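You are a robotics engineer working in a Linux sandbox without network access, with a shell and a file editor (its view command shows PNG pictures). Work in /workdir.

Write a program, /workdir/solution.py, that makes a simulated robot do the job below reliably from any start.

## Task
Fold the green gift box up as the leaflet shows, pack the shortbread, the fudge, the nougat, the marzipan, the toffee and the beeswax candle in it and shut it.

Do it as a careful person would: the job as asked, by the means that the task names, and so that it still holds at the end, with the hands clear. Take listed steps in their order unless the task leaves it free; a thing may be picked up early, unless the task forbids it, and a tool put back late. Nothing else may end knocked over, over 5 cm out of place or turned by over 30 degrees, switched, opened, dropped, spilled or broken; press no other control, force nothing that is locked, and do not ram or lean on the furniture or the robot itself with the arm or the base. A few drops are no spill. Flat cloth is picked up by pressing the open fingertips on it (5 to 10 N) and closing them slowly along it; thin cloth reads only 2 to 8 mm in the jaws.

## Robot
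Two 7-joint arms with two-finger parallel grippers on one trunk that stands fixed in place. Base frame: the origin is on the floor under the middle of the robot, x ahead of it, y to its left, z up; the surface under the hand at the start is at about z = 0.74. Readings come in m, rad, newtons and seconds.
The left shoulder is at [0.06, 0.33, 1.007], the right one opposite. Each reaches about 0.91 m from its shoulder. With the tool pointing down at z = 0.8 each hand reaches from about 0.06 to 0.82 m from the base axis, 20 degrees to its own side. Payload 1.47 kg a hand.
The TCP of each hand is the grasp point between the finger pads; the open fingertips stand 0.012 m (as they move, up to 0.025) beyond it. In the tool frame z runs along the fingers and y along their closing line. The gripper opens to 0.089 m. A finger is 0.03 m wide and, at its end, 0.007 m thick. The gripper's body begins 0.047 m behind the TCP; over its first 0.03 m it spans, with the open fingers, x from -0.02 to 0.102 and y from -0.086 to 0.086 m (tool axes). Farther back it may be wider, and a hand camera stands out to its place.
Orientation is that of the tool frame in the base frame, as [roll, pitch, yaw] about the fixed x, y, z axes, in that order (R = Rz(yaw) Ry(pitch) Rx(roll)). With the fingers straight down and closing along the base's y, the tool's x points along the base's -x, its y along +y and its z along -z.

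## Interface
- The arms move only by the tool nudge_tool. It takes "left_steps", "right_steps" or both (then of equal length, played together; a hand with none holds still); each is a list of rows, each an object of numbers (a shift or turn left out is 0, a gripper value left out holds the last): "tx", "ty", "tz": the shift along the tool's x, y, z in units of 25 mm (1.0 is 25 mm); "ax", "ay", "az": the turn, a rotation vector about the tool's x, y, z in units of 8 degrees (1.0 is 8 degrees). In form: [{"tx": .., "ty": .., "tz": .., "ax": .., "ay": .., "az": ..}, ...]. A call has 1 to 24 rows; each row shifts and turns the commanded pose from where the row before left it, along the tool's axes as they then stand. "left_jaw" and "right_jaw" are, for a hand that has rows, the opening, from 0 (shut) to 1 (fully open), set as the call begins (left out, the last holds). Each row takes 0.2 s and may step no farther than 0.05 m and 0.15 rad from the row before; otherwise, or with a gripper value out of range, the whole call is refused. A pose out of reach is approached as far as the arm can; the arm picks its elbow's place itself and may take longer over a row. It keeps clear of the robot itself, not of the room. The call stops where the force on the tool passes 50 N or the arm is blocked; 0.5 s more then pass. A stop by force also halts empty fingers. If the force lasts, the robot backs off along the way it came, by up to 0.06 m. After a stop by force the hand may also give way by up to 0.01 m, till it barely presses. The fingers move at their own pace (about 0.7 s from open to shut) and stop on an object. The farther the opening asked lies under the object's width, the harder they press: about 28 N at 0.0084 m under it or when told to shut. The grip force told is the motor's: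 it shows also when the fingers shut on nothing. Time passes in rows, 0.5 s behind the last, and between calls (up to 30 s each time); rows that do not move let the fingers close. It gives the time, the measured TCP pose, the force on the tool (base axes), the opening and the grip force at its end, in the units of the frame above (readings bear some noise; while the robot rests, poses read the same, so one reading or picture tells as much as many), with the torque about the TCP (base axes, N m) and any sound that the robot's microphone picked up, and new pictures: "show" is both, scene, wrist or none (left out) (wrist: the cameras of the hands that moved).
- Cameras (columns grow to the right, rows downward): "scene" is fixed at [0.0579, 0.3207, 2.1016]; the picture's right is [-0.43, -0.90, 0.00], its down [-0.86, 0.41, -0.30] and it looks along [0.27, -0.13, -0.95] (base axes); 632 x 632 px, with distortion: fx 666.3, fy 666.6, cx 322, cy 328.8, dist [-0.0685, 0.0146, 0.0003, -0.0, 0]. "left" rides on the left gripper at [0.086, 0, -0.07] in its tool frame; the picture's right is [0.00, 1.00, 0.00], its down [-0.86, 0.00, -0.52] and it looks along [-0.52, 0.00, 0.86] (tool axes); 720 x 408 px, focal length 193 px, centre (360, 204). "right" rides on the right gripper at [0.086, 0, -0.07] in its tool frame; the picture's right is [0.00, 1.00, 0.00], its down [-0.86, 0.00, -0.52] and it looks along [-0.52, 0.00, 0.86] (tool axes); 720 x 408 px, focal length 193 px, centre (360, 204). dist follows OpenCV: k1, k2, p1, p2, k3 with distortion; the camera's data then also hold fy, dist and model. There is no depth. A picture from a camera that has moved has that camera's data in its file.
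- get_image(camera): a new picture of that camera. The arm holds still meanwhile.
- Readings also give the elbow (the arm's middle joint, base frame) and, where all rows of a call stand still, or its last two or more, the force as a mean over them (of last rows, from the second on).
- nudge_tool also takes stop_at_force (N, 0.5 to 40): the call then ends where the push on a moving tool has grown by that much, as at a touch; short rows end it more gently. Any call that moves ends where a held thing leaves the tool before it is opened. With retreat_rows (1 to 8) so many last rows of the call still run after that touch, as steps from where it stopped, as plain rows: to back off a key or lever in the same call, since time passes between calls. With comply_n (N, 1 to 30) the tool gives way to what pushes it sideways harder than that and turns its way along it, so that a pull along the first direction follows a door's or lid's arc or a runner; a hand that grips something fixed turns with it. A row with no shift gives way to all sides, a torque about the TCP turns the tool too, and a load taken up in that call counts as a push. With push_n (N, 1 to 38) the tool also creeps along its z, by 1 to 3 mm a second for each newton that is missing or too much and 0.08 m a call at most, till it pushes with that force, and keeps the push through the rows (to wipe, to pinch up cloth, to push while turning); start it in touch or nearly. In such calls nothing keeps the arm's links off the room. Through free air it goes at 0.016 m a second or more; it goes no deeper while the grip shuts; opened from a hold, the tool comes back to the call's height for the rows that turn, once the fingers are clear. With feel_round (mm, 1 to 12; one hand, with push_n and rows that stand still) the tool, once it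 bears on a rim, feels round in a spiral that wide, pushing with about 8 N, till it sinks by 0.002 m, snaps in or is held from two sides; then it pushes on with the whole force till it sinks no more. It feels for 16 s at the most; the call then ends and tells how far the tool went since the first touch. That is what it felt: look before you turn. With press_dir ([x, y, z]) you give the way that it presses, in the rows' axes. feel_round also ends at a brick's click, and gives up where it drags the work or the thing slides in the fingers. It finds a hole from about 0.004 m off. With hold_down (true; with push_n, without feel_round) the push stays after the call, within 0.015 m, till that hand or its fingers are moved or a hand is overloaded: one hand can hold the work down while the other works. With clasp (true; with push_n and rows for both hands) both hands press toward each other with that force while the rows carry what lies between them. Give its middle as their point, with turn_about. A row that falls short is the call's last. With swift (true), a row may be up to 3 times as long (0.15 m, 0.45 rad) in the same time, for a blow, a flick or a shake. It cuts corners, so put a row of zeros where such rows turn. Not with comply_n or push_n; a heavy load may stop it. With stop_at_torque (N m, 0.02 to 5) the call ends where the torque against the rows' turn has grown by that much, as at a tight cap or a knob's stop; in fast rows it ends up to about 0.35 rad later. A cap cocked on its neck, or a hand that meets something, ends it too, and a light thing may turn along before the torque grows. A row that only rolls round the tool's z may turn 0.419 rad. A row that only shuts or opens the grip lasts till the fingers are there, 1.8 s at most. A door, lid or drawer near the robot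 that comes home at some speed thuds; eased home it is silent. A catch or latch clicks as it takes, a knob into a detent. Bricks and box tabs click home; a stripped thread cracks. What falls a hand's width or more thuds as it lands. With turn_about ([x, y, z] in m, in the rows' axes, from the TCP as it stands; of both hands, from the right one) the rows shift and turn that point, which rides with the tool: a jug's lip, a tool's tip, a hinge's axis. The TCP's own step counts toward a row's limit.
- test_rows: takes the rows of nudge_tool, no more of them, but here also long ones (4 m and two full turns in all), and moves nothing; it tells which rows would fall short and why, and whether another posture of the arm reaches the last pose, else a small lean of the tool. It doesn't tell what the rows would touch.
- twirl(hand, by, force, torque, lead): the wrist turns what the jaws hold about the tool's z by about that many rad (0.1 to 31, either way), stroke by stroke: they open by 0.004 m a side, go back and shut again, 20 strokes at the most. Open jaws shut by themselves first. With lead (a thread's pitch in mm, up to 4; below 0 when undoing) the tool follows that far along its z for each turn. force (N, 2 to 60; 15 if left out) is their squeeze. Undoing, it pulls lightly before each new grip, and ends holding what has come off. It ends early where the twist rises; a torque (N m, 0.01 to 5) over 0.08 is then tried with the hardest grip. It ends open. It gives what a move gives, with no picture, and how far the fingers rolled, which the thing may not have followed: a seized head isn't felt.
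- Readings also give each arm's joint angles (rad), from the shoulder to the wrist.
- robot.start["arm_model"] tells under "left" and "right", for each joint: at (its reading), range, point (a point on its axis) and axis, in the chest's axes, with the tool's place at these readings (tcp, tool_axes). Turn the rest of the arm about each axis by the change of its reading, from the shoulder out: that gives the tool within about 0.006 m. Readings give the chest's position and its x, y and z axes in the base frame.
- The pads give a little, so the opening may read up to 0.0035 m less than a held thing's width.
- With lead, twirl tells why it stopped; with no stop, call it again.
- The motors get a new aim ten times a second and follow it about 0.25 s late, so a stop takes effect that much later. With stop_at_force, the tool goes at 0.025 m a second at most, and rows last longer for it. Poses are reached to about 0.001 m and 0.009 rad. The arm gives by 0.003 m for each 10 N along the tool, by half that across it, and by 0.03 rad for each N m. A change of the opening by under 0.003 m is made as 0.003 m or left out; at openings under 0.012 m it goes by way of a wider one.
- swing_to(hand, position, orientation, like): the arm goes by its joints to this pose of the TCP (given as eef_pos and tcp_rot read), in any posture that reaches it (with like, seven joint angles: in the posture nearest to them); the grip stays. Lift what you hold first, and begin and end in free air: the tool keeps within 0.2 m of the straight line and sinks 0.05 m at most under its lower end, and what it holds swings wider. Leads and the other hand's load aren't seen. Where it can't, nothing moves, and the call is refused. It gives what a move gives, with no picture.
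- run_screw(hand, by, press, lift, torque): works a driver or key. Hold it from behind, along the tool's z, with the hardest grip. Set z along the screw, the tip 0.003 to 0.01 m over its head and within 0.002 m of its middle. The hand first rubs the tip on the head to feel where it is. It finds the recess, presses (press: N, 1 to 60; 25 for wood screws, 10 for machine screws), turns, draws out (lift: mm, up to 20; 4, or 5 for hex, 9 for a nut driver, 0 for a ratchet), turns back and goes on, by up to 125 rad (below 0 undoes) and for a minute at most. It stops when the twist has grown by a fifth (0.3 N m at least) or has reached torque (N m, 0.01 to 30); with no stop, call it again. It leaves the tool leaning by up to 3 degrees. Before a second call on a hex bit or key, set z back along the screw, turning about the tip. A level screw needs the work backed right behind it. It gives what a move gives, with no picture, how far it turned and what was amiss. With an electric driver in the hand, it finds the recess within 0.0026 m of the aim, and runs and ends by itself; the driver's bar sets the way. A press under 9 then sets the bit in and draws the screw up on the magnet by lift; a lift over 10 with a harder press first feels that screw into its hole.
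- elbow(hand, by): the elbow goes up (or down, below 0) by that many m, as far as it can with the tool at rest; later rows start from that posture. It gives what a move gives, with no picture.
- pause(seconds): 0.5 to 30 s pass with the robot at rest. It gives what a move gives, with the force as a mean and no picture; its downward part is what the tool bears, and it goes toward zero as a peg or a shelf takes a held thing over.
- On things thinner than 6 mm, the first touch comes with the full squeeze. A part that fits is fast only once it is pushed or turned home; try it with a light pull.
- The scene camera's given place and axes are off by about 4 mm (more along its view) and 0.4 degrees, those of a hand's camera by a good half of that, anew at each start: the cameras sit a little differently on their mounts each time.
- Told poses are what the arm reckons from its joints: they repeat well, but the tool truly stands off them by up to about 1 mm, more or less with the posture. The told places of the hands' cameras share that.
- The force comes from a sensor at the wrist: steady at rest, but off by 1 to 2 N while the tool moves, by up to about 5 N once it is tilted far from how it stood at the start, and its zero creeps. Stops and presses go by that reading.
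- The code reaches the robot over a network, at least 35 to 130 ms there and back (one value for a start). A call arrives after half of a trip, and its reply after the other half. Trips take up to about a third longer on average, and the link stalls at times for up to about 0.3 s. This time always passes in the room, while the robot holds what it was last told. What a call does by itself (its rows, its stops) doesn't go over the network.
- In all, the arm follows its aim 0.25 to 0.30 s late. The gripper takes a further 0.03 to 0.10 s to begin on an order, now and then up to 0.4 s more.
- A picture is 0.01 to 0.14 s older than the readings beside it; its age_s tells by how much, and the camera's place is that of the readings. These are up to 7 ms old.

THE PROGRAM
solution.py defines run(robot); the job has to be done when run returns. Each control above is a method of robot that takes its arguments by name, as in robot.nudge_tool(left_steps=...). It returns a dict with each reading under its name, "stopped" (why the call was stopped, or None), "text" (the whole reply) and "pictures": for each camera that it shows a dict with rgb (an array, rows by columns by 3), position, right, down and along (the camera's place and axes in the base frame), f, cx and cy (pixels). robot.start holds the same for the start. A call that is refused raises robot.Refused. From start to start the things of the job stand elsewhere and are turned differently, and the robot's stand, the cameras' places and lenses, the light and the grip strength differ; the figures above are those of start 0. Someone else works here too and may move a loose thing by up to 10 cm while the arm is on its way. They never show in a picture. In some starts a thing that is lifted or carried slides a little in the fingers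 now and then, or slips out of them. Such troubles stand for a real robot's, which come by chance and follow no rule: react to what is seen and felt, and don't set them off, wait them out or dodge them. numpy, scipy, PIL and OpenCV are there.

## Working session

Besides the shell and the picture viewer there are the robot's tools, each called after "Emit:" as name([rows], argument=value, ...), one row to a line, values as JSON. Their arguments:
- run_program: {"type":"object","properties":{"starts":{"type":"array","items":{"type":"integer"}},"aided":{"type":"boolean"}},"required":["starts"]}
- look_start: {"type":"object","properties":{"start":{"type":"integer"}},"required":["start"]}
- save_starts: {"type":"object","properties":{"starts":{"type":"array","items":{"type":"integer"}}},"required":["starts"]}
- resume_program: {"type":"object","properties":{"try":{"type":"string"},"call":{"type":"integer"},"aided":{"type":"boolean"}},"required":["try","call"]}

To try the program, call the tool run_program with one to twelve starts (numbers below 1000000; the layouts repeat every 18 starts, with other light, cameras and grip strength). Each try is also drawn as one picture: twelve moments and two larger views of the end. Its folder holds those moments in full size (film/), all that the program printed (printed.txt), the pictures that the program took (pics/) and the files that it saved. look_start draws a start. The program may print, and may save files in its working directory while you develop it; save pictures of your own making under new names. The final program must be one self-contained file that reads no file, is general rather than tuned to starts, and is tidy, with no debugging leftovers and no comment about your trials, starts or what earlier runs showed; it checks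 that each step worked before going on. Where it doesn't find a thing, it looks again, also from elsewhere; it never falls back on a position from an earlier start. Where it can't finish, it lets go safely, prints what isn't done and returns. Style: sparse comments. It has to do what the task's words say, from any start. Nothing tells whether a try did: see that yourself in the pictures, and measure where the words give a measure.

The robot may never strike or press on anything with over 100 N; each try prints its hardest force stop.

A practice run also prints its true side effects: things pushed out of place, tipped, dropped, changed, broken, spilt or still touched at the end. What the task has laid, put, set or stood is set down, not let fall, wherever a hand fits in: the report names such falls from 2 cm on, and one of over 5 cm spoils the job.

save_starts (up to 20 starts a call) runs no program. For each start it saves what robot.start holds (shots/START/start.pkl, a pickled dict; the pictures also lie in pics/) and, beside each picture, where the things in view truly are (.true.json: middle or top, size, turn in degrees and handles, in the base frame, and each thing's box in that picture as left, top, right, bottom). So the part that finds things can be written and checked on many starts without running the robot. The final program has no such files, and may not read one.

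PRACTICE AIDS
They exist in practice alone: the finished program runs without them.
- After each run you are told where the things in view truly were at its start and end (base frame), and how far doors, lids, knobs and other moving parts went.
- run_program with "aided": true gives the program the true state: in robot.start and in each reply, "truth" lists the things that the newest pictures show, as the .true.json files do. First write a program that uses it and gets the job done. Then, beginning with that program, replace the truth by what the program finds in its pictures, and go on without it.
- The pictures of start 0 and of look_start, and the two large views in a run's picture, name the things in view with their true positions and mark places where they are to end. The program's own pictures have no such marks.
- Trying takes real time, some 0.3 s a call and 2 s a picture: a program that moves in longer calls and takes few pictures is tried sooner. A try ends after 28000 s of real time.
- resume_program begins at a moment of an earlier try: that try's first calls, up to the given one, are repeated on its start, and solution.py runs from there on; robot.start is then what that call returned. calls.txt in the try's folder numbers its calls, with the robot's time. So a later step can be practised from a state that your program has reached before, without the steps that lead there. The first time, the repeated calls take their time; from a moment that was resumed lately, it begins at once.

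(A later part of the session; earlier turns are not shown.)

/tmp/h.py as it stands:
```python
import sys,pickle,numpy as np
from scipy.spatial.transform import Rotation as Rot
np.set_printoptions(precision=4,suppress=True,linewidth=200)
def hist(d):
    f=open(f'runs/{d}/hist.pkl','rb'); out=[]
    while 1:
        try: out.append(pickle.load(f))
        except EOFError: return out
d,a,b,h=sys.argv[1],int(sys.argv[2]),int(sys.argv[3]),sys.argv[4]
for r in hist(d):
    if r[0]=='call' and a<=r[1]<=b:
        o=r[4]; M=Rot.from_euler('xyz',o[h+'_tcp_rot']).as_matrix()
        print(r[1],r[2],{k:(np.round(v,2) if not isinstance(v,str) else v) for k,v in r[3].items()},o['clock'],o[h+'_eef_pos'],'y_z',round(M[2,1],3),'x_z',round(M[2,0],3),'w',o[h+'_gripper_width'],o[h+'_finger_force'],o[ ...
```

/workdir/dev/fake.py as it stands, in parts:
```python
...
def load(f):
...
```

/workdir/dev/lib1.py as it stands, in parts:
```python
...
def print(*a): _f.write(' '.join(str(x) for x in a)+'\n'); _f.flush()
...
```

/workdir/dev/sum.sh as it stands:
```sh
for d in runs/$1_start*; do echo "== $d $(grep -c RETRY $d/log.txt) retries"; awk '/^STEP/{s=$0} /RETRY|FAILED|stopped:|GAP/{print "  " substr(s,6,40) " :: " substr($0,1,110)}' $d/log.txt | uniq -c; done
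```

```bash
cd /workdir; sh dev/sum.sh 056 | grep -v "changed by as much\|left the tool" | cut -c1-170; awk '/STEP packing the toffee/{p=1} /STEP shutting/{p=0} p' runs/056_start92/log.txt | cut -c1-220
```

```text
== runs/056_start100 0 retries
== runs/056_start102 0 retries
== runs/056_start103 0 retries
== runs/056_start104 1 retries
      1   packing the toffee ('toffee',) :: RETRY None
== runs/056_start105 1 retries
      1   packing the nougat ('nougat',) :: RETRY None
== runs/056_start107 0 retries
== runs/056_start110 4 retries
      1   folding the far side ('far side',) ::    stopped: stopped in row 4 (right hand): the force on the tool passed its limit at 50 N (the readings are fr
      1   folding the far side ('far side',) :: RETRY None
      1   creasing the inner wall ('inner wall',) ::    stopped: stopped in row 5 (left hand): the force on the tool passed its limit at 54 N (the readings are fro
      1   creasing the inner wall ('inner wall',) :: RETRY stopped in row 5 (left hand): the force 
      1   packing the toffee ('toffee',) :: RETRY None
      1   packing the toffee ('toffee',) :: RETRY None
== runs/056_start91 1 retries
      1   packing the nougat ('nougat',) :: RETRY None
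== runs/056_start92 5 retries
      1   folding the near side ('near side',) ::    stopped: stopped in row 3 (left hand): the force on the tool passed its limit at 50 N (the readings are fro
      1   folding the near side ('near side',) :: RETRY None
      1   creasing the inner wall ('inner wall',) ::    stopped: stopped in row 4 (left hand): the force on the tool passed its limit at 50 N (the readings are fro
      1   folding the near wing ('near wing',) :: RETRY None
      1   packing the shortbread ('shortbread',) :: RETRY None
      1   packing the fudge ('fudge',) :: RETRY None
      1   packing the toffee ('toffee',) :: RETRY None
== runs/056_start93 0 retries
== runs/056_start94 2 retries
      2   folding the near wing ('near wing',) :: RETRY None
== runs/056_start99 0 retries
      1   locking the front wall () ::    GAP 0.003
STEP packing the toffee ('toffee',)
arrange right score 1.00 cost 0.04 0 moves 1 -142.0
arrange right score 1.00 cost 0.04 0 moves 1 -142.0
#472 spot2 toffee 0.81 local [ -10.2 -275.9    0. ] 0 err [-1.2  0.8] -25 tilt 0 z [0.74, 0.759]
#472 spot2 candle 0.90 local [-163.5 -252.7    0. ] 0 err [-2.2  1.8] -12 tilt 0 z [0.74, 0.761]
arrange right score 1.00 cost 0.70 0 moves 1 143.0
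#475 spot1 toffee 0.83 local [  -8.3 -277.1    0. ] 0 err [ 0.8 -0.2] -25 tilt 0 z [0.74, 0.759]
#477 spot1 toffee 0.76 local [  -9.2 -276.     0. ] 0 err [-0.2  0.8] -25 tilt 0 z [0.74, 0.759]
#479 grip 0.043 0.0425 18.5 t=771.0 r p=[ -10.7 -276.9    7.1] F=[ 0.1 -0.3  0. ]  
arrange right score 1.00 cost 0.00 0 moves 1 90.0
   | stops so far: 2, the hardest at 50 N
   stopped: stopped in row 10 (right hand): the held thing left the tool; the commanded pose is now the measured one
RETRY None
arrange right score 1.00 cost 0.00 0 moves 1 -172.0
arrange right score 1.00 cost 0.00 0 moves 1 -172.0
#487 spot2 toffee 0.63 local [-53.2 -30.7   0. ] 0 err [-1.2  0.8] 29 tilt 0 z [0.743, 0.762]
#487 spot2 candle 0.84 local [-162.9 -255.8    0. ] 0 err [-1.2 -1.2] -12 tilt 0 z [0.74, 0.761]
arrange right score 1.00 cost 1.80 0 moves 1 -97.0
#492 grip 0.043 0.042 18.0 t=800.3 r p=[-54.3 -35.7   9.5] F=[-0.2  0.1  0.5]  
arrange right score 1.00 cost 0.00 0 moves 1 -90.0
#496 see () t=803.2 agree=[112.  11.] d=[-1.  -0.8 -0.1] err [-1.2 -0.1 -0. ] base=0 fw=89 wt=88 iw=92(+6) bw=38 tuck=57? ns=89 nfe=90 nbe=86 nwg=98? fs=89? ffe=90 fbe=89? fwg=99?
#498 set 0.042 18.2 t=807.0 r p=[-50.9 -35.7   9.9] F=[ 0.1 -0.   0.1]  
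#501 spot1 toffee 0.71 local [-50.8 -28.9   3. ] 0 err [-1.1  2.1] 21 tilt 0 z [0.743, 0.762]
STEP packing the beeswax candle ('beeswax candle',)
arrange right score 1.00 cost 0.00 0 moves 1 -172.0
straighten right [ 1.31 -1.03 -0.55  2.82 -0.48  1.32 -2.27]
arrange right score 1.00 cost 0.00 0 moves 1 -172.0
#507 spot2 candle 0.81 local [-159.9 -253.5    0. ] 0 err [-0.2  0.9] -12 tilt 0 z [0.74, 0.761]
arrange right score 1.00 cost 0.62 0 moves 1 83.0
#509 spot1 candle 0.73 local [-159.  -254.6    0. ] 0 err [ 0.8 -0.1] -12 tilt 0 z [0.74, 0.761]
#511 spot1 candle 0.68 local [-159.  -254.6    0. ] 0 err [ 0.8 -0.1] -12 tilt 0 z [0.74, 0.761]
#513 grip 0.038 0.0372 18.2 t=834.8 r p=[-158.  -249.3    5.1] F=[ 0.2 -0.   0. ]  
arrange right score 1.00 cost 0.00 0 moves 1 90.0
#517 see () t=839.1 agree=[111.  25.] d=[ 0.2  1.1 -0.1] err [-1.   1.  -0.1] base=1 fw=89 wt=88 iw=92(+6) bw=38 tuck=58? ns=91? nfe=90 nbe=86? nwg=99? fs=89 ffe=90 fbe=89 fwg=98?
#519 set 0.0372 17.7 t=843.2 r p=[ 53.4 -26.4   8.4] F=[-0.1  0.3  0.1]  
#522 spot1 candle 0.64 local [ 53.6 -34.1   3. ] 0 err [ 0.4 -2.4] -18 tilt 0 z [0.743, 0.764]
arrange right score 1.00 cost 0.00 0 moves 1 -97.0
#525 spot1 shortbread 0.91 local [-53.1  29.1   3. ] 98.0 err [-1.2 -0.5] 1 tilt 0 z [0.743, 0.763]
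#525 spot1 fudge 0.80 local [ 0.9 32.1  3. ] 98.0 err [-1.  0.] 0 tilt 0 z [0.743, 0.763]
#525 spot1 nougat 0.91 local [52.9 28.9  3. ] 98.0 err [1. 0.] 1 tilt 0 z [0.743, 0.763]
#525 spot1 marzipan 0.80 local [  1.5 -34.    3. ] 98.0 err [-0.4 -1.5] 0 tilt 0 z [0.743, 0.762]
#525 spot1 toffee 0.83 local [-52.2 -32.7   3. ] 0 err [-1.9 -0.8] 21 tilt 0 z [0.743, 0.762]
#525 spot1 candle 0.88 local [ 53.9 -32.1   3. ] 0 err [ 0.4 -0.4] -18 tilt 0 z [0.743, 0.764]
```

```bash
cd /workdir; awk '/STEP shutting/{p=1} p' runs/056_start100/log.txt | cut -c1-220;  awk '/STEP shutting/{p=1} p' runs/056_start107/log.txt | cut -c1-220
```

```text
STEP shutting the lid ()
arrange left score 1.00 cost 0.00 0.15 moves 2 hold (0, -0.0974, 0.04) -90.0 [30. -0.  0.]
#467 see () t=725.6 agree=[148.  53.] d=[ 2.   2.8 -0.2] err [-0.4  2.  -0.2] base=-0 fw=89(-6) wt=88 iw=91(+5) bw=45(-4)? tuck=54 ns=89 nfe=90 nbe=88? nwg=102? fs=89 ffe=90 fbe=88? fwg=105(-5)?
#469 hold t=729.1 r p=[ -1.2 -98.2  39.3] F=[ 0.1 -0.3  8.1]  
#471 see () t=729.1 agree=[132.  26.] d=[-0.4  2.6  0.1] err [-0.7  4.7 -0.1] base=-1 fw=89(-10) wt=88 iw=91(+5) bw=41? tuck=54(-8) ns=89 nfe=90 nbe=89? nwg=99(-3)? fs=89 ffe=90 fbe=88? fwg=99(-4)?
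#475 pushed t=738.2 l p=[-0.7 43.5 67.2] F=[1.1 1.6 1.3]  bw=90 ffe=90 fw=89 iw=91 lid=52 nfe=90 tuck=54 wt=88
#477 cradle t=739.7 l p=[ 0.1 36.5 54. ] F=[0.1 1.2 1.6]  bw=90 ffe=90 fw=89 iw=91 lid=62 nfe=90 tuck=54 wt=88
#479 outside t=742.5 r p=[   0.4 -120.5   84.3] F=[ 0.   0.2 -0.1]  bw=90 fbe=90 fw=89 iw=91 lid=63 nbe=90 tuck=54 wt=88
#481 tucked t=745.8 r p=[ -0.3 -77.4  54.5] F=[ 0.7 -2.2  0.1]  bw=87 ffe=90 fw=89 iw=91 lid=67 nfe=90 tuck=102 wt=88
#483 down t=747.5 l p=[ 0.1 36.5 39. ] F=[0.4 1.7 4.6]  bw=86 fbe=89 fw=89 iw=91 lid=78 nbe=89 tuck=108 wt=88
#486 home t=754.3 r p=[ -0.6 -59.7  51.4] F=[-2.3 -1.7  7.9]  bw=87 fbe=89 fw=89 iw=91 lid=93 nbe=89 tuck=87 wt=88
#491 see ('back wall', 'lid', 'tuck') t=761.5 agree=[192.  20.] d=[ 1.9 -8.7 -0.3] err [ 0.2  1.  -0.4] base=-1 fw=89(-4) wt=88 iw=91(+5) bw=88(+3) lid=95(-4) tuck=85 ns=90? nfe=90? nbe=90 nwg=96? fs=91? ffe=90? fbe=90 f
straighten right [ 1.02  0.09 -0.37  2.22  0.23  0.78  1.91]
arrange left score 1.00 cost 0.00 0 moves 1 61.0
arrange right score 1.00 cost 0.00 0 moves 1 -49.0
DONE
STEP shutting the lid ()
straighten right [ 1.24  0.4  -0.36  1.72  0.16  1.06  2.4 ]
arrange left score 1.00 cost 0.00 0.15 moves 2 hold (0, -0.0974, 0.04) -90.0 [30. -0.  0.]
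#473 see () t=708.5 agree=[163.  31.] d=[ 0.9 -3.6 -0. ] err [-0.1 -2.8  0.1] base=0 fw=89 wt=88 iw=92(+6) bw=38? tuck=53(-5) ns=89 nfe=90 nbe=89? nwg=96? fs=89 ffe=90 fbe=85? fwg=94?
#475 hold t=711.1 r p=[ -1.4 -98.3  36.5] F=[ 0.3 -0.5  5.6]  
#476 hold t=711.9 r p=[ -1.4 -98.7  36.2] F=[ 0.2 -0.5 10.6]  
#478 see () t=711.9 agree=[105.  14.] d=[-0.2  1.3 -0. ] err [-0.3 -1.5  0.1] base=1 fw=89(-3) wt=88 iw=92(+6) bw=37? tuck=53(-6) ns=89(+4) nfe=90 nbe=89? nwg=96? fs=89 ffe=90 fbe=85? fwg=95?
#482 pushed t=720.9 l p=[-0.8 43.9 67.7] F=[-0.4  1.1  1.3]  bw=90 ffe=90 fw=89 iw=92 lid=54 nfe=90 tuck=53 wt=88
#484 cradle t=722.3 l p=[-0.2 36.1 54.6] F=[ 0.1 -0.2  1.8]  bw=90 ffe=90 fw=89 iw=92 lid=64 nfe=90 tuck=53 wt=88
#486 outside t=724.9 r p=[   0.  -119.7   83.5] F=[ 0.1 -0.3 -0.3]  bw=90 fbe=90 fw=89 iw=92 lid=64 nbe=90 tuck=53 wt=88
#488 tucked t=728.2 r p=[ -0.1 -78.1  52.5] F=[-0.1 -3.5 -0.3]  bw=89 ffe=90 fw=89 iw=92 lid=65 nfe=90 tuck=93 wt=88
#490 down t=729.8 l p=[ 0.3 38.1 39.2] F=[-0.   2.5  3.9]  bw=86 fbe=90 fw=89 iw=92 lid=79 nbe=90 tuck=97 wt=88
#493 home t=736.4 r p=[  0.3 -59.1  52.6] F=[-4.5 -2.8 12.7]  bw=87 fbe=89 fw=90 iw=92 lid=92 nbe=89 tuck=88 wt=88
#498 see ('back wall', 'lid', 'tuck') t=743.5 agree=[207.   7.] d=[0.7 2.2 0.3] err [0.5 1.7 0.3] base=0 fw=89(-4) wt=88 iw=92(+6) bw=87 lid=92 tuck=87 ns=93(-4)? nfe=90? nbe=89 nwg=95? fs=91? ffe=90? fbe=89 fwg=94?
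arrange left score 1.00 cost 0.00 0 moves 1 66.0
arrange right score 1.00 cost 0.00 0 moves 1 -44.0
DONE
```

```bash
cd /workdir; python /tmp/h.py 056_start92 478 500 right | cut -c1-200; cat /tmp/sl.py; python /tmp/sl.py 056 | tail -30; ls runs/056_start100/film
```

```text
478 nudge_tool {'stop_at_force': np.int64(8)} 769.5 [0.4358, -0.1466, 0.771] y_z -0.174 x_z 0.005 w 0.0607 0.1 [0.9, -0.8, 0.2] 
479 nudge_tool {'right_jaw': np.float64(0.43)} 771.0 [0.4356, -0.1467, 0.771] y_z -0.174 x_z 0.005 w 0.0425 18.5 [0.8, -1.0, 0.1] 
480 nudge_tool {} 772.5 [0.4361, -0.1469, 0.8359] y_z -0.174 x_z 0.005 w 0.0425 18.5 [0.9, -0.8, -0.4] 
481 nudge_tool {'right_jaw': np.float64(0.43)} 775.0 [0.3672, 0.0885, 0.8361] y_z -0.177 x_z -0.002 w 0.0367 0.0 [0.3, -1.0, -0.3] stopped in row 10 (right hand): the held
482 nudge_tool {'right_jaw': np.float64(0.58)} 776.5 [0.3673, 0.0887, 0.8363] y_z -0.177 x_z -0.002 w 0.0521 0.1 [0.4, -1.0, -0.2] 
483 nudge_tool {} 777.6 [0.3675, 0.0886, 0.8501] y_z -0.177 x_z -0.002 w 0.0521 0.0 [0.5, -0.7, -0.3] 
484 nudge_tool {'right_jaw': np.float64(1.0)} 781.9 [0.3283, 0.0479, 0.9296] y_z 0.004 x_z -0.002 w 0.0888 0.0 [0.4, -0.4, 0.3] 
486 nudge_tool {'right_jaw': np.float64(1.0)} 784.1 [0.4387, 0.1277, 0.9292] y_z 0.002 x_z 0.0 w 0.0888 0.1 [0.2, 0.1, 0.1] 
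488 nudge_tool {'right_jaw': np.float64(0.56)} 790.3 [0.3912, 0.0997, 0.953] y_z -0.027 x_z -0.108 w 0.0499 0.0 [0.8, -0.6, 0.1] 
489 nudge_tool {'right_jaw': np.float64(0.56)} 794.3 [0.3638, 0.0835, 0.8353] y_z 0.172 x_z -0.003 w 0.0499 0.0 [0.5, -0.9, -0.2] 
490 nudge_tool {'stop_at_force': np.int64(8)} 796.5 [0.3643, 0.0828, 0.8013] y_z 0.172 x_z -0.003 w 0.0499 0.0 [0.3, -0.7, 0.0] 
491 nudge_tool {'stop_at_force': np.int64(8)} 798.6 [0.3645, 0.0835, 0.7732] y_z 0.172 x_z -0.003 w 0.0497 0.1 [0.5, -0.8, -0.1] 
492 nudge_tool {'right_jaw': np.float64(0.43)} 800.3 [0.3645, 0.0836, 0.7734] y_z 0.172 x_z -0.003 w 0.042 18.0 [0.3, -0.8, 0.3] 
493 nudge_tool {} 801.7 [0.3649, 0.0832, 0.838] y_z 0.172 x_z -0.003 w 0.042 18.2 [0.4, -0.9, -0.3] 
494 nudge_tool {'right_jaw': np.float64(0.43)} 803.2 [0.3685, 0.0842, 0.8355] y_z 0.177 x_z 0.002 w 0.042 18.0 [0.3, -1.0, -0.4] 
497 nudge_tool {} 804.7 [0.3675, 0.0834, 0.8015] y_z 0.174 x_z -0.002 w 0.042 18.0 [0.5, -0.8, -0.6] 
498 nudge_tool {'stop_at_force': np.int64(5)} 807.0 [0.3668, 0.0837, 0.7738] y_z 0.174 x_z -0.004 w 0.042 18.2 [0.4, -1.0, -0.3] 
499 nudge_tool {'right_jaw': np.float64(0.57)} 808.5 [0.3668, 0.0836, 0.7738] y_z 0.174 x_z -0.004 w 0.0511 0.1 [0.4, -0.9, 0.0] 
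500 nudge_tool {} 810.1 [0.3669, 0.0826, 0.8502] y_z 0.174 x_z -0.004 w 0.0511 0.1 [0.6, -0.7, -0.3] 
import re,glob,sys,numpy as np
for d in sorted(sum([glob.glob(f'runs/{r}_start*') for r in sys.argv[1:]],[])):
    out=[];g=None
    for l in open(d+'/log.txt'):
        m=re.match(r'#\d+ (grip|set) .*t=(\S+) (.) p=\[(.*?)\] F=\[(.*?)\]',l)
        if m:
            p=np.array(m[4].split(),float);F=np.array(m[5].split(),float)
            if m[1]=='grip': g=p[2],float(m[2])
            else: out.append(f"{p[2]-3-g[0]:5.1f}/{float(m[2])-g[1]:2.0f}s")
        if 'left the tool' in l and g and len(out)<6: out.append('LOST')
    print(d[5:],*out)
056_start100   0.3/ 8s  -0.2/ 9s   0.0/10s   0.1/ 7s   0.1/10s   0.6/ 8s
056_start102   0.1/ 8s   0.0/ 9s  -0.1/11s   0.0/ 8s   0.3/ 8s  -0.1/ 8s
056_start103  -0.1/ 8s   0.3/ 8s   0.5/ 8s  -0.2/ 8s  -0.2/ 7s  -0.1/ 8s
056_start104   0.2/ 7s   0.2/11s   0.0/ 9s   0.2/10s   0.3/ 8s   0.0/ 8s
056_start105   0.4/10s   0.1/10s   0.6/10s   0.1/ 9s   0.0/ 8s  -0.2/ 9s
056_start107   0.6/ 9s  -0.1/ 8s   0.3/ 8s   0.3/ 8s   0.4/10s   8.2/ 8s
056_start110   0.3/ 8s   0.0/ 7s   0.1/ 8s  -0.2/ 9s LOST LOST   0.2/ 9s  -0.2/ 8s
056_start91   4.7/ 9s   0.1/ 8s   0.0/ 9s   0.1/ 8s  -0.2/ 8s   1.1/10s
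056_start92 LOST   0.0/ 8s  -0.2/ 8s   3.8/ 9s   0.2/ 9s LOST  -2.6/ 7s   0.3/ 8s
056_start93   0.1/ 8s   0.4/ 8s   0.3/ 8s   0.1/ 8s   9.6/ 9s   0.3/ 8s
056_start94   0.6/11s  -0.2/10s  -0.2/ 8s   0.0/ 8s   0.0/ 8s   0.0/ 8s
056_start99   0.0/ 8s   0.1/ 7s   0.0/ 8s   0.2/ 8s   0.2/ 9s   0.0/ 8s
00_0s.png
01_40s.png
02_64s.png
03_104s.png
04_133s.png
05_186s.png
06_232s.png
07_324s.png
08_401s.png
09_560s.png
10_659s.png
11_770s.png
```

View /workdir/runs/056_start100/film.png

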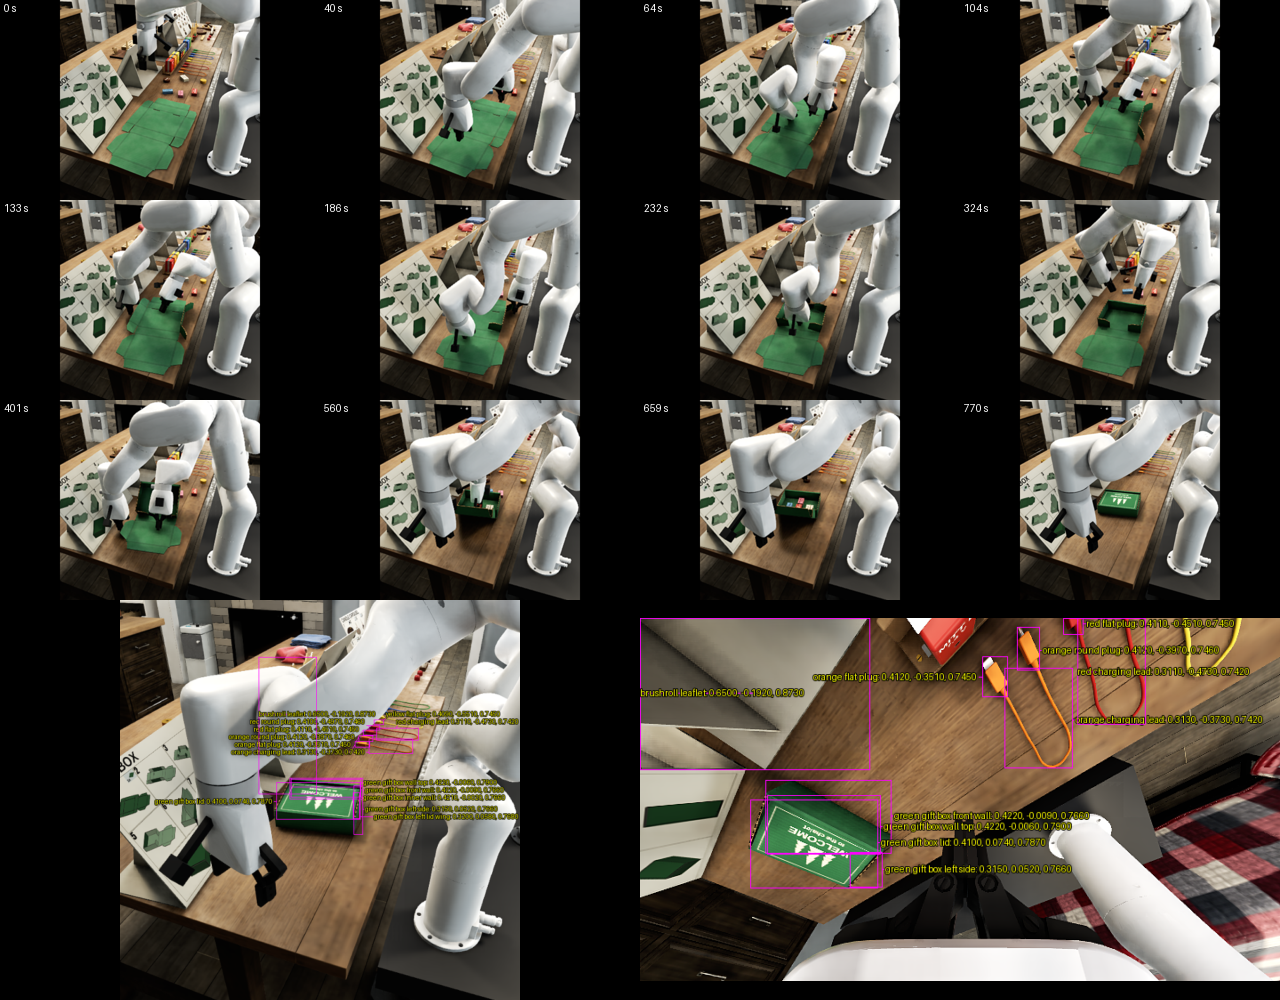

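```bash
cd /workdir; for d in runs/056_* runs/052_*; do awk '/STEP shutting/{p=1} p' $d/log.txt | grep -i "click\|sound\|thud" | head -3; done; cat > /tmp/ht.py <<'E'
import sys,pickle,glob,numpy as np
np.set_printoptions(precision=2,suppress=True,linewidth=220)
def hist(d):
    f=open(f'{d}/hist.pkl','rb'); out=[]
    while 1:
        try: out.append(pickle.load(f))
        except Exception: return out
for d in sorted(sum([glob.glob(f'runs/{r}_*') for r in sys.argv[1:]],[])):
    H=hist(d); out=[]
    rs=[r for r in H if r[0]=='snap' and r[2] in('tucked','down','home')][-3:]+[[r for r in H if r[0]=='see'][-1]]
    for r in rs:
        T=r[5]; out.append('/'.join(f"{T[n]['now']:.1f}"+'?'*(n not in r[6]) for n in ('back wall','lid','tuck')))
    l=[l for l in open(d+'/log.txt') if ' home ' in l]
    print(d[5:],*out,l and l[-1][l[-1].index('p='):l[-1].index('bw')])
print({n:T[n] for n in ('lid','tuck','back wall','near wing','near side','near back ear','inner wall','wall top')})
E
python /tmp/ht.py 046 052 056
```

```text
046_start55 86.6/67.6/98.0 85.9/79.2/101.8 87.3/92.3/87.4 87.3/92.3/87.2 p=[ -1.  -59.7  52.9] F=[-4.5 -2.2 10.9]  
046_start56 87.2/67.4/95.0 86.1/80.2/96.6 87.3/92.2/87.5 87.3/92.2/87.3 p=[  0.3 -59.1  52.5] F=[-3.8 -2.7 11.4]  
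046_start58 88.1/65.8/93.5 86.0/79.6/96.5 87.3/92.2/87.5 87.3/92.2/87.4 p=[ -1.1 -59.8  52.5] F=[-1.3 -2.6 10.2]  
046_start59 87.7/68.0/97.7 86.1/80.4/97.2 87.3/92.2/87.4 87.3/92.2/87.3 p=[ -0.1 -59.3  52.7] F=[-3.4 -2.4  9.6]  
046_start61 38.4?/0.1?/53.3? []
046_start63 88.3/66.3/94.5 86.3/79.3/96.3 87.3/92.1/87.4 87.3/92.1/87.4 p=[  0.7 -60.3  53. ] F=[-3.7 -2.5  8.7]  
046_start64 37.9?/-0.1?/53.4 []
046_start65 87.3/67.1/94.4 86.0/80.0/96.0 87.3/92.1/87.4 87.3/92.1/87.4 p=[  0.  -59.3  50.4] F=[-3.5 -2.5  7.2]  
046_start66 88.4/65.3/94.5 86.5/78.3/97.7 87.3/92.1/87.4 87.3/92.2/87.3 p=[ -0.7 -59.2  52.4] F=[-4.8 -2.8  9.5]  
046_start67 87.9/65.9/91.1 86.0/79.7/94.8 87.3/92.1/87.5 87.3/92.2/87.3 p=[ -0.2 -60.5  52.2] F=[-5.4 -2.1  9.7]  
046_start68 87.3/65.1/89.1 85.8/78.3/96.6 87.3/92.2/87.5 87.3/92.2/87.3 p=[  0.3 -59.5  52.4] F=[-4.3 -2.7 11.4]  
046_start69 87.4/67.0/93.9 86.0/79.9/94.3 87.3/92.2/87.4 87.3/92.2/87.3 p=[  0.1 -59.4  52.6] F=[-5.3 -3.1 14.7]  
052_start61 89.1/65.6/94.2 87.8/78.2/94.0 87.3/92.2/87.4 87.3/92.2/87.3 p=[  0.7 -60.8  52.4] F=[-4.2 -3.  10.8]  
052_start64 88.1/64.8/91.2 86.3/79.0/97.0 87.3/92.2/87.4 87.3/92.2/87.2 p=[  0.4 -59.5  52.8] F=[-4.  -2.  13.8]  
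052_start65 89.2/65.4/93.5 86.9/79.0/96.9 87.3/92.1/87.4 87.3/92.2/87.3 p=[ -0.5 -59.8  52.9] F=[-6.1 -2.8 12.8]  
052_start72 87.1/66.7/89.5 86.1/79.9/94.5 87.3/92.2/87.5 87.3/92.2/87.3 p=[  0.1 -59.5  52.4] F=[-5.6 -3.1 11.3]  
052_start73 89.5/66.5/98.3 89.9/76.6/102.4 87.3/92.4/87.4 87.3/92.3/87.2 p=[ -0.3 -58.9  52.6] F=[-4.7 -2.  13.4]  
052_start74 85.0/68.1/89.3 86.0/79.5/96.2 87.3/92.2/87.4 87.3/92.2/87.2 p=[  0.2 -58.9  52.7] F=[-2.8 -2.1 12.2]  
052_start75 89.2/64.6/94.0 87.3/77.3/97.9 87.3/92.1/87.4 87.3/92.2/87.4 p=[  1.2 -60.1  52.7] F=[-4.1 -1.9 10.9]  
052_start77 89.3/65.9/95.9 86.4/79.7/96.5 87.3/92.1/87.4 87.3/92.2/87.3 p=[  0.1 -60.   52.8] F=[-4.3 -2.7 10.2]  
052_start78 87.0/67.4/93.7 86.0/80.1/97.2 87.3/92.2/87.4 87.3/92.2/87.2 p=[ -0.2 -59.6  52.3] F=[-4.3 -2.4 10.6]  
052_start80 88.9/65.7/94.3 87.3/78.5/97.9 87.3/92.3/87.4 87.3/92.2/87.3 p=[  0.1 -58.4  52.5] F=[-3.8 -1.6 12.6]  
052_start88 87.1/67.3/90.9 86.1/80.3/94.9 87.3/92.2/87.5 87.3/92.2/87.3 p=[  0.2 -59.9  52.4] F=[-5.5 -3.  11.9]  
052_start89 89.0/64.8/91.5 87.4/77.7/97.3 87.3/92.2/87.4 87.3/92.2/87.2 p=[  0.  -59.8  52.6] F=[-4.5 -1.9 11. ]  
056_start100 86.8/66.6/102.0 85.8/78.3/107.9 87.4/93.0/86.7 87.5/94.6/85.1 p=[ -0.6 -59.7  51.4] F=[-2.3 -1.7  7.9]  
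056_start102 87.0/68.0/95.8 86.0/79.8/97.7 87.3/92.2/87.4 87.3/92.2/87.3 p=[  0.5 -60.1  52.6] F=[-3.9 -1.8 10.4]  
056_start103 89.6/64.4/95.9 87.9/76.6/100.9 87.3/92.2/87.4 87.3/92.2/87.3 p=[  1.6 -60.5  53.1] F=[-4.8 -2.2 10.5]  
056_start104 87.3/66.9/94.0 86.0/79.7/98.0 87.3/92.1/87.4 87.3/92.2/87.3 p=[ -0.1 -60.   52.2] F=[-4.2 -3.  11.3]  
056_start105 86.5/68.9/94.5 86.1/80.5/96.1 87.3/92.2/87.4 87.3/92.2/87.3 p=[  0.3 -59.3  53. ] F=[-4.4 -3.1 12.1]  
056_start107 88.9/64.7/92.6 86.5/78.7/97.0 87.3/92.2/87.5 87.3/92.2/87.3 p=[  0.3 -59.1  52.6] F=[-4.5 -2.8 12.7]  
056_start110 87.4/65.9/90.6 86.1/80.3/92.5 87.3/92.3/87.5 87.3/92.2/87.3 p=[  0.  -60.5  52. ] F=[-4.  -3.  12.7]  
056_start91 89.1/65.3/91.4 88.0/77.6/96.7 87.3/92.1/87.4 87.3/92.2/87.3 p=[  1.1 -60.6  52.7] F=[-4.8 -3.2 11.8]  
056_start92 89.1/65.2/92.3 86.2/79.7/92.1 87.3/92.2/87.5 87.3/92.2/87.3 p=[  0.3 -60.9  52.5] F=[-3.7 -3.7 12.9]  
056_start93 88.8/65.7/95.3 86.8/78.5/98.5 87.3/92.3/87.4 87.3/92.2/87.3 p=[  0.5 -59.4  52.4] F=[-5.1 -3.  11.9]  
056_start94 86.0/67.8/90.2 86.0/79.2/95.4 87.3/92.2/87.5 87.3/92.2/87.3 p=[  0.3 -60.3  52.4] F=[-3.7 -2.6 12. ]  
056_start99 87.4/66.8/97.8 85.9/79.3/101.0 87.3/92.3/87.3 87.3/92.3/87.3 p=[  0.4 -58.7  52.8] F=[-4.2 -2.4  9.7]  
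{'lid': {'name': 'green gift box lid', 'centre': [0.492, 0.134, 0.79], 'moves': 'turns', 'axis': [0.99, 0.13, 0.0], 'pivot': [0.483, 0.205, 0.789], 'now': 92.3, 'shut_open': [90.0, 0.0]}, 'tuck': {'name': 'green gift box lid flap', 'centre': [0.501, 0.062, 0.771], 'handles': [[0.501, 0.061, 0.758]], 'moves': 'turns', 'axis': [0.99, 0.13, 0.0], 'pivot': [0.501, 0.063, 0.79], 'now': 87.3, 'shut_open': [90.0, 0.0]}, 'back wall': {'name': 'green gift box back wall', 'centre': [0.483, 0.204, 0.766], 'moves': 'turns', 'axis': [0.99, 0.13, 0.0], 'pivot': [0.483, 0.203, 0.741], 'now': 87.3, 'shut_open': [90.0, 0.0]}, 'near wing': {'name': 'green gift box left lid wing', 'centre': [0.383, 0.275, 0.832], 'handles': [[0.383, 0.275, 0.85]], 'moves': 'turns', 'axis': [-0.1, 0.78, 0.62], 'pivot': [0.38, 0.283, 0.816], 'now': 94.0, 'shut_open': [90.0, 0.0]}, 'near side': {'name': 'green gift box left side', 'centre': [0.397, 0.114, 0.766], 'moves': 'turns', 'axis': [-0.12, 0.99, 0.0], 'pivot': [0.397, 0.114, 0.741], 'now': 89.2, 'shut_open': [90.0, 0.0]}, 'near back ear': {'name': 'green gift box left back ear', 'centre': [0.414, 0.191, 0.766], 'handles': [[0.435, 0.194, 0.756]], 'moves': 'turns', 'axis': [0.01, 0.0, -1.0], 'pivot': [0.388, 0.187, 0.766], 'now': 89.4, 'shut_open': [90.0, 0.0]}, 'inner wall': {'name': 'green gift box inner wall', 'centre': [0.502, 0.058, 0.766], 'handles': [[0.502, 0.058, 0.75]], 'moves': 'turns', 'axis': [-0.99, -0.13, 0.0], 'pivot': [0.502, 0.057, 0.79], 'now': 90.6, 'shut_open': [90.0, 0.0]}, 'wall top': {'name': 'green gift box wall top', 'centre': [0.502, 0.054, 0.79], 'moves': 'turns', 'axis': [-0.99, -0.13, 0.0], 'pivot': [0.503, 0.05, 0.789], 'now': 88.6, 'shut_open': [90.0, 0.0]}}
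```

```bash
cd /workdir; for r in 050 051; do echo == $r; grep -v "spot2 \(candle\|short\|fudge\|nougat\|marzipan\)" runs/${r}_start61/log.txt | cut -c1-170; done; awk '/STEP packing the toffee/{p=1} /STEP packing the bee/{p=0} p' runs/056_start110/log.txt | grep -v candle | cut -c1-170;  awk '/STEP packing the short/{p=1} /STEP packing the fudge/{p=0} p' runs/056_start92/log.txt | grep -v "spot2 \(candle\|toffee\|fudge\|nougat\|marzipan\)" | cut -c1-170
```

```text
== 050
resumed 420 670.4
STEP packing ('toffee',)
straighten right [ 1.16  0.09 -0.39  2.35  0.35  0.62  1.92]
arrange right score 1.00 cost 0.04 0 moves 1 -143.0
arrange right score 1.00 cost 0.26 0 moves 1 157.0
resync [-0.8  0.5 -1.8] [ 0.001 -0.     0.002]
#427 spot2 toffee 0.35 local [-53.2   2.6   0. ] 0
#427 spot2 toffee -0.00 local [  67.1 -208.6    0. ] 0
arrange right score 1.00 cost 0.04 0 moves 1 -143.0
arrange right score 1.00 cost 0.04 0 moves 1 -143.0
#432 spot2 toffee 0.28 local [-52.9  47.    0. ] 0 err [-14.7  75.9] 2 tilt 0 z [0.743, 0.762]
#432 spot2 toffee -0.00 local [  67.1 -208.6    0. ] 0 err [ 140.3 -160.1] 2 tilt 0 z [0.743, 0.762]
arrange right score 1.00 cost 0.00 0 moves 1 -173.0
arrange right score 1.00 cost 0.00 0 moves 1 -173.0
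#437 spot2 toffee 0.63 local [-50.6 -29.1   0. ] 0 err [-1.7  0.9] 2 tilt 0 z [0.743, 0.762]
arrange right score 1.00 cost 0.00 0 moves 1 -173.0
arrange right score 1.00 cost 0.00 0 moves 1 -173.0
#441 spot2 toffee 0.52 local [-51.5 -28.    0. ] 0 err [-2.7  1.9] 2 tilt 0 z [0.743, 0.762]
#441 spot2 toffee 0.52 local [-51.5 -28.    0. ] 0 err [-2.7  1.9] 2 tilt 0 z [0.743, 0.762]
arrange right score 1.00 cost -0.05 0 moves 1 -98.0
#447 spot1 toffee 0.45 local [-33.6 -40.    3. ] 0 err [-1.3  4.5] 2 tilt 0 z [0.743, 0.762]
drag True
STEP packing ('toffee',)
arrange right score 1.00 cost 0.00 0 moves 1 -173.0
arrange right score 1.00 cost 0.00 0 moves 1 -173.0
#452 spot2 toffee 0.56 local [-33.5 -43.7   0. ] 0 err [-0.7  0.9] 2 tilt 0 z [0.743, 0.762]
#452 spot2 toffee 0.57 local [-34. -43.   3.] 0 err [-1.3  1.5] 2 tilt 0 z [0.743, 0.762]
straighten right [ 1.03  0.33 -0.32  1.75  0.12  1.08 -2.73]
arrange right score 1.00 cost -0.05 0 moves 1 -98.0
#459 spot1 toffee 0.70 local [-48.7 -29.2   3. ] 0 err [-0.8  2.1] 2 tilt 0 z [0.743, 0.762]
arrange right score 1.00 cost 0.00 0 moves 1 -173.0
arrange right score 1.00 cost 0.00 0 moves 1 -173.0
arrange right score 1.00 cost -0.05 0 moves 1 -90.0
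#470 spot1 marzipan 0.79 local [ 39.2 -35.9   3. ] 128.0 err [-0.9  0.9] 3 tilt 0 z [0.743, 0.762]
drag True
straighten right [ 1.24  0.42 -0.58  1.92  0.29  0.89  1.34]
arrange right score 1.00 cost 0.00 0 moves 1 -173.0
arrange right score 1.00 cost 0.00 0 moves 1 -173.0
arrange right score 1.00 cost -0.04 0 moves 1 -62.0
#482 spot1 marzipan 0.76 local [  3.4 -27.2   3. ] 104.0 err [-2.5  4.5] -2 tilt 0 z [0.743, 0.762]
drag True
DONE
== 051
resumed 420 670.4
STEP packing ('toffee',)
straighten right [ 1.15  0.09 -0.39  2.35  0.36  0.62  1.91]
arrange right score 1.00 cost 0.00 0 moves 1 -173.0
arrange right score 1.00 cost 0.00 0 moves 1 -173.0
#426 spot2 toffee 0.58 local [-51.5 -28.    0. ] 0 err [-1.7  1.9] 1 tilt 0 z [0.743, 0.762]
#426 spot2 toffee 0.57 local [-51.1 -28.7   0. ] 0 err [-1.2  1.2] 1 tilt 0 z [0.743, 0.762]
arrange right score 1.00 cost 2.16 0 moves 1 -98.0
#429 spot1 toffee 0.68 local [-50.8 -26.8   0. ] 0 err [-1.2  3.2] 1 tilt 0 z [0.743, 0.762]
#431 spot1 toffee 0.48 local [-51.1 -21.7   0. ] 0 err [-2.2  8.2] 1 tilt 0 z [0.743, 0.762]
#433 grip 0.043 0.0425 18.7 t=699.8 r p=[-51.8 -27.1   9.8] F=[-0.3 -0.1  0.1]  
arrange right score 1.00 cost 0.00 0 moves 1 -90.0
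#437 see () t=702.8 agree=[106.   7.] d=[ 0.3 -0.4 -0.1] err [-1.4 -0.5  0.1] base=0 fw=89 wt=88 iw=96? bw=38 tuck=35? ns=89 nfe=90? nbe=87 nwg=95(+4) fs=89 ffe=90? fbe=8
#439 set 0.0425 18.9 t=707.3 r p=[-50.4 -36.2  10.8] F=[ 0.6 -0.4  0.1]  
#442 spot1 toffee 0.63 local [-52.  -37.8   3. ] 0 err [-1.6  0.8] -7 tilt 0 z [0.743, 0.762]
DONE
STEP packing the toffee ('toffee',)
arrange right score 1.00 cost 0.04 0 moves 1 -144.0
arrange right score 0.95 cost 0.00 0 moves 1 -174.0
#454 spot2 toffee 0.74 local [ -20.5 -272.     0. ] 0 err [-0.  -0.1] -25 tilt 0 z [0.74, 0.759]
arrange right score 1.00 cost 0.63 0 moves 1 111.0
#456 spot1 toffee 0.70 local [ -20.5 -272.     0. ] 0 err [-0.  -0.1] -25 tilt 0 z [0.74, 0.759]
#458 spot1 toffee 0.64 local [ -20.5 -272.     0. ] 0 err [-0.  -0.1] -25 tilt 0 z [0.74, 0.759]
#460 grip 0.043 0.0425 18.7 t=702.2 r p=[ -19.7 -271.9    4.4] F=[-0.1  0.1  0.1]  
arrange right score 1.00 cost 0.00 0 moves 1 90.0
   | stops so far: 2, the hardest at 54 N
   stopped: stopped in row 6 (right hand): the held thing left the tool; the commanded pose is now the measured one
RETRY None
arrange right score 1.00 cost 0.00 0 moves 1 -174.0
arrange right score 1.00 cost 0.00 0 moves 1 -174.0
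#468 spot2 toffee 0.83 local [ -34.9 -201.     0. ] 0 err [-0.  -1.1] 28 tilt 0 z [0.74, 0.759]
arrange right score 1.00 cost 0.83 0 moves 1 141.0
#470 spot1 toffee 0.83 local [ -34.8 -200.     0. ] 0 err [-0.  -0.1] 28 tilt 0 z [0.74, 0.759]
#472 spot1 toffee 0.82 local [ -35.8 -199.9    0. ] 0 err [-1.  -0.1] 28 tilt 0 z [0.74, 0.759]
#474 grip 0.043 0.0425 19.0 t=723.1 r p=[ -35.9 -200.2    6.9] F=[-0.  -0.1 -0.3]  
   | stops so far: 2, the hardest at 54 N
   stopped: stopped in row 4 (right hand): the held thing left the tool; the commanded pose is now the measured one
RETRY None
arrange right score 1.00 cost 0.00 0 moves 1 -174.0
arrange right score 1.00 cost 0.00 0 moves 1 -174.0
#481 spot2 toffee 0.81 local [ -35.9 -200.9    0. ] 0 err [-0.  -0.1] 28 tilt 0 z [0.74, 0.759]
arrange right score 1.00 cost 0.58 0 moves 1 21.0
#484 spot1 toffee 0.88 local [ -34.9 -201.     0. ] 0 err [ 1.  -0.1] 28 tilt 0 z [0.74, 0.759]
#486 spot1 toffee 0.89 local [ -34.9 -201.     0. ] 0 err [ 1.  -0.1] 28 tilt 0 z [0.74, 0.759]
#488 grip 0.043 0.0425 18.6 t=745.3 r p=[ -35.7 -201.8    6.3] F=[0.  0.2 0.3]  
arrange right score 1.00 cost 0.00 0 moves 1 -90.0
#492 see () t=750.7 agree=[110.   8.] d=[ 0.9 -1.1 -0. ] err [-0.2 -0.2 -0.3] fw=89 wt=88 iw=91(+7) bw=38 tuck=53? ns=89 nfe=90 nbe=85 nwg=96? fs=90? ffe=90 fbe=89? fwg=9
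#494 set 0.0425 18.6 t=754.3 r p=[-49.9 -31.5   9.5] F=[-0.2 -0.2  0.5]  
#497 spot1 toffee 0.72 local [-50. -31.   3.] 0 err [-0.9  0.6] -41 tilt 0 z [0.743, 0.762]
STEP packing the shortbread ('shortbread',)
arrange right score 1.00 cost 0.00 0 moves 1 -172.0
arrange right score 1.00 cost 0.00 0 moves 1 -172.0
#369 spot2 shortbread 0.90 local [  -8.2 -132.     0. ] 162.0 err [-1.1  1.3] 0 tilt 0 z [0.74, 0.76]
arrange right score 1.00 cost 1.03 0 moves 1 155.0
#371 spot1 shortbread 0.79 local [  -7.4 -133.1    0. ] 160.0 err [-0.1  0.3] -2 tilt 0 z [0.74, 0.76]
#373 spot1 shortbread 0.86 local [  -7.2 -132.1    0. ] 164.0 err [-0.1  1.3] 2 tilt 0 z [0.74, 0.76]
#375 grip 0.036 0.036 16.0 t=582.7 r p=[  -8.8 -132.5    5.6] F=[ 0.  -0.  -0.1]  
   | stops so far: 2, the hardest at 50 N
   stopped: stopped in row 4 (right hand): the held thing left the tool; the commanded pose is now the measured one
RETRY None
arrange right score 1.00 cost 0.00 0 moves 1 -172.0
arrange right score 1.00 cost 0.00 0 moves 1 -172.0
#382 spot2 shortbread 0.90 local [  -9.1 -130.9    0. ] 166.0 err [-0.1  0.3] 0 tilt 0 z [0.74, 0.76]
arrange right score 1.00 cost 0.95 0 moves 1 159.0
#384 spot1 shortbread 0.83 local [  -8.1 -131.     0. ] 166.0 err [0.9 0.3] 0 tilt 0 z [0.74, 0.76]
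#386 spot1 shortbread 0.91 local [  -9.1 -130.9    0. ] 166.0 err [-0.1  0.3] 0 tilt 0 z [0.74, 0.76]
#388 grip 0.036 0.036 16.4 t=602.2 r p=[   0.2 -134.1    2.2] F=[ 0.1 -0.   0.4]  
arrange right score 1.00 cost 0.00 0 moves 1 90.0
#392 see () t=606.7 agree=[143.  17.] d=[ 0.9 -0.4 -0.1] err [-0.2 -0.1 -0. ] base=0 fw=89 wt=88 iw=92(+6) bw=38 tuck=55? ns=89 nfe=90 nbe=86 nwg=97 fs=90? ffe=90? fbe=89
#394 set 0.036 16.6 t=610.5 r p=[-52.4  19.9   5.2] F=[ 0.1 -0.1 -0.2]  
#397 spot1 shortbread 0.86 local [-52.  30.   3.] 98.0 err [ 0.6 -0.7] 1 tilt 0 z [0.743, 0.763]
```

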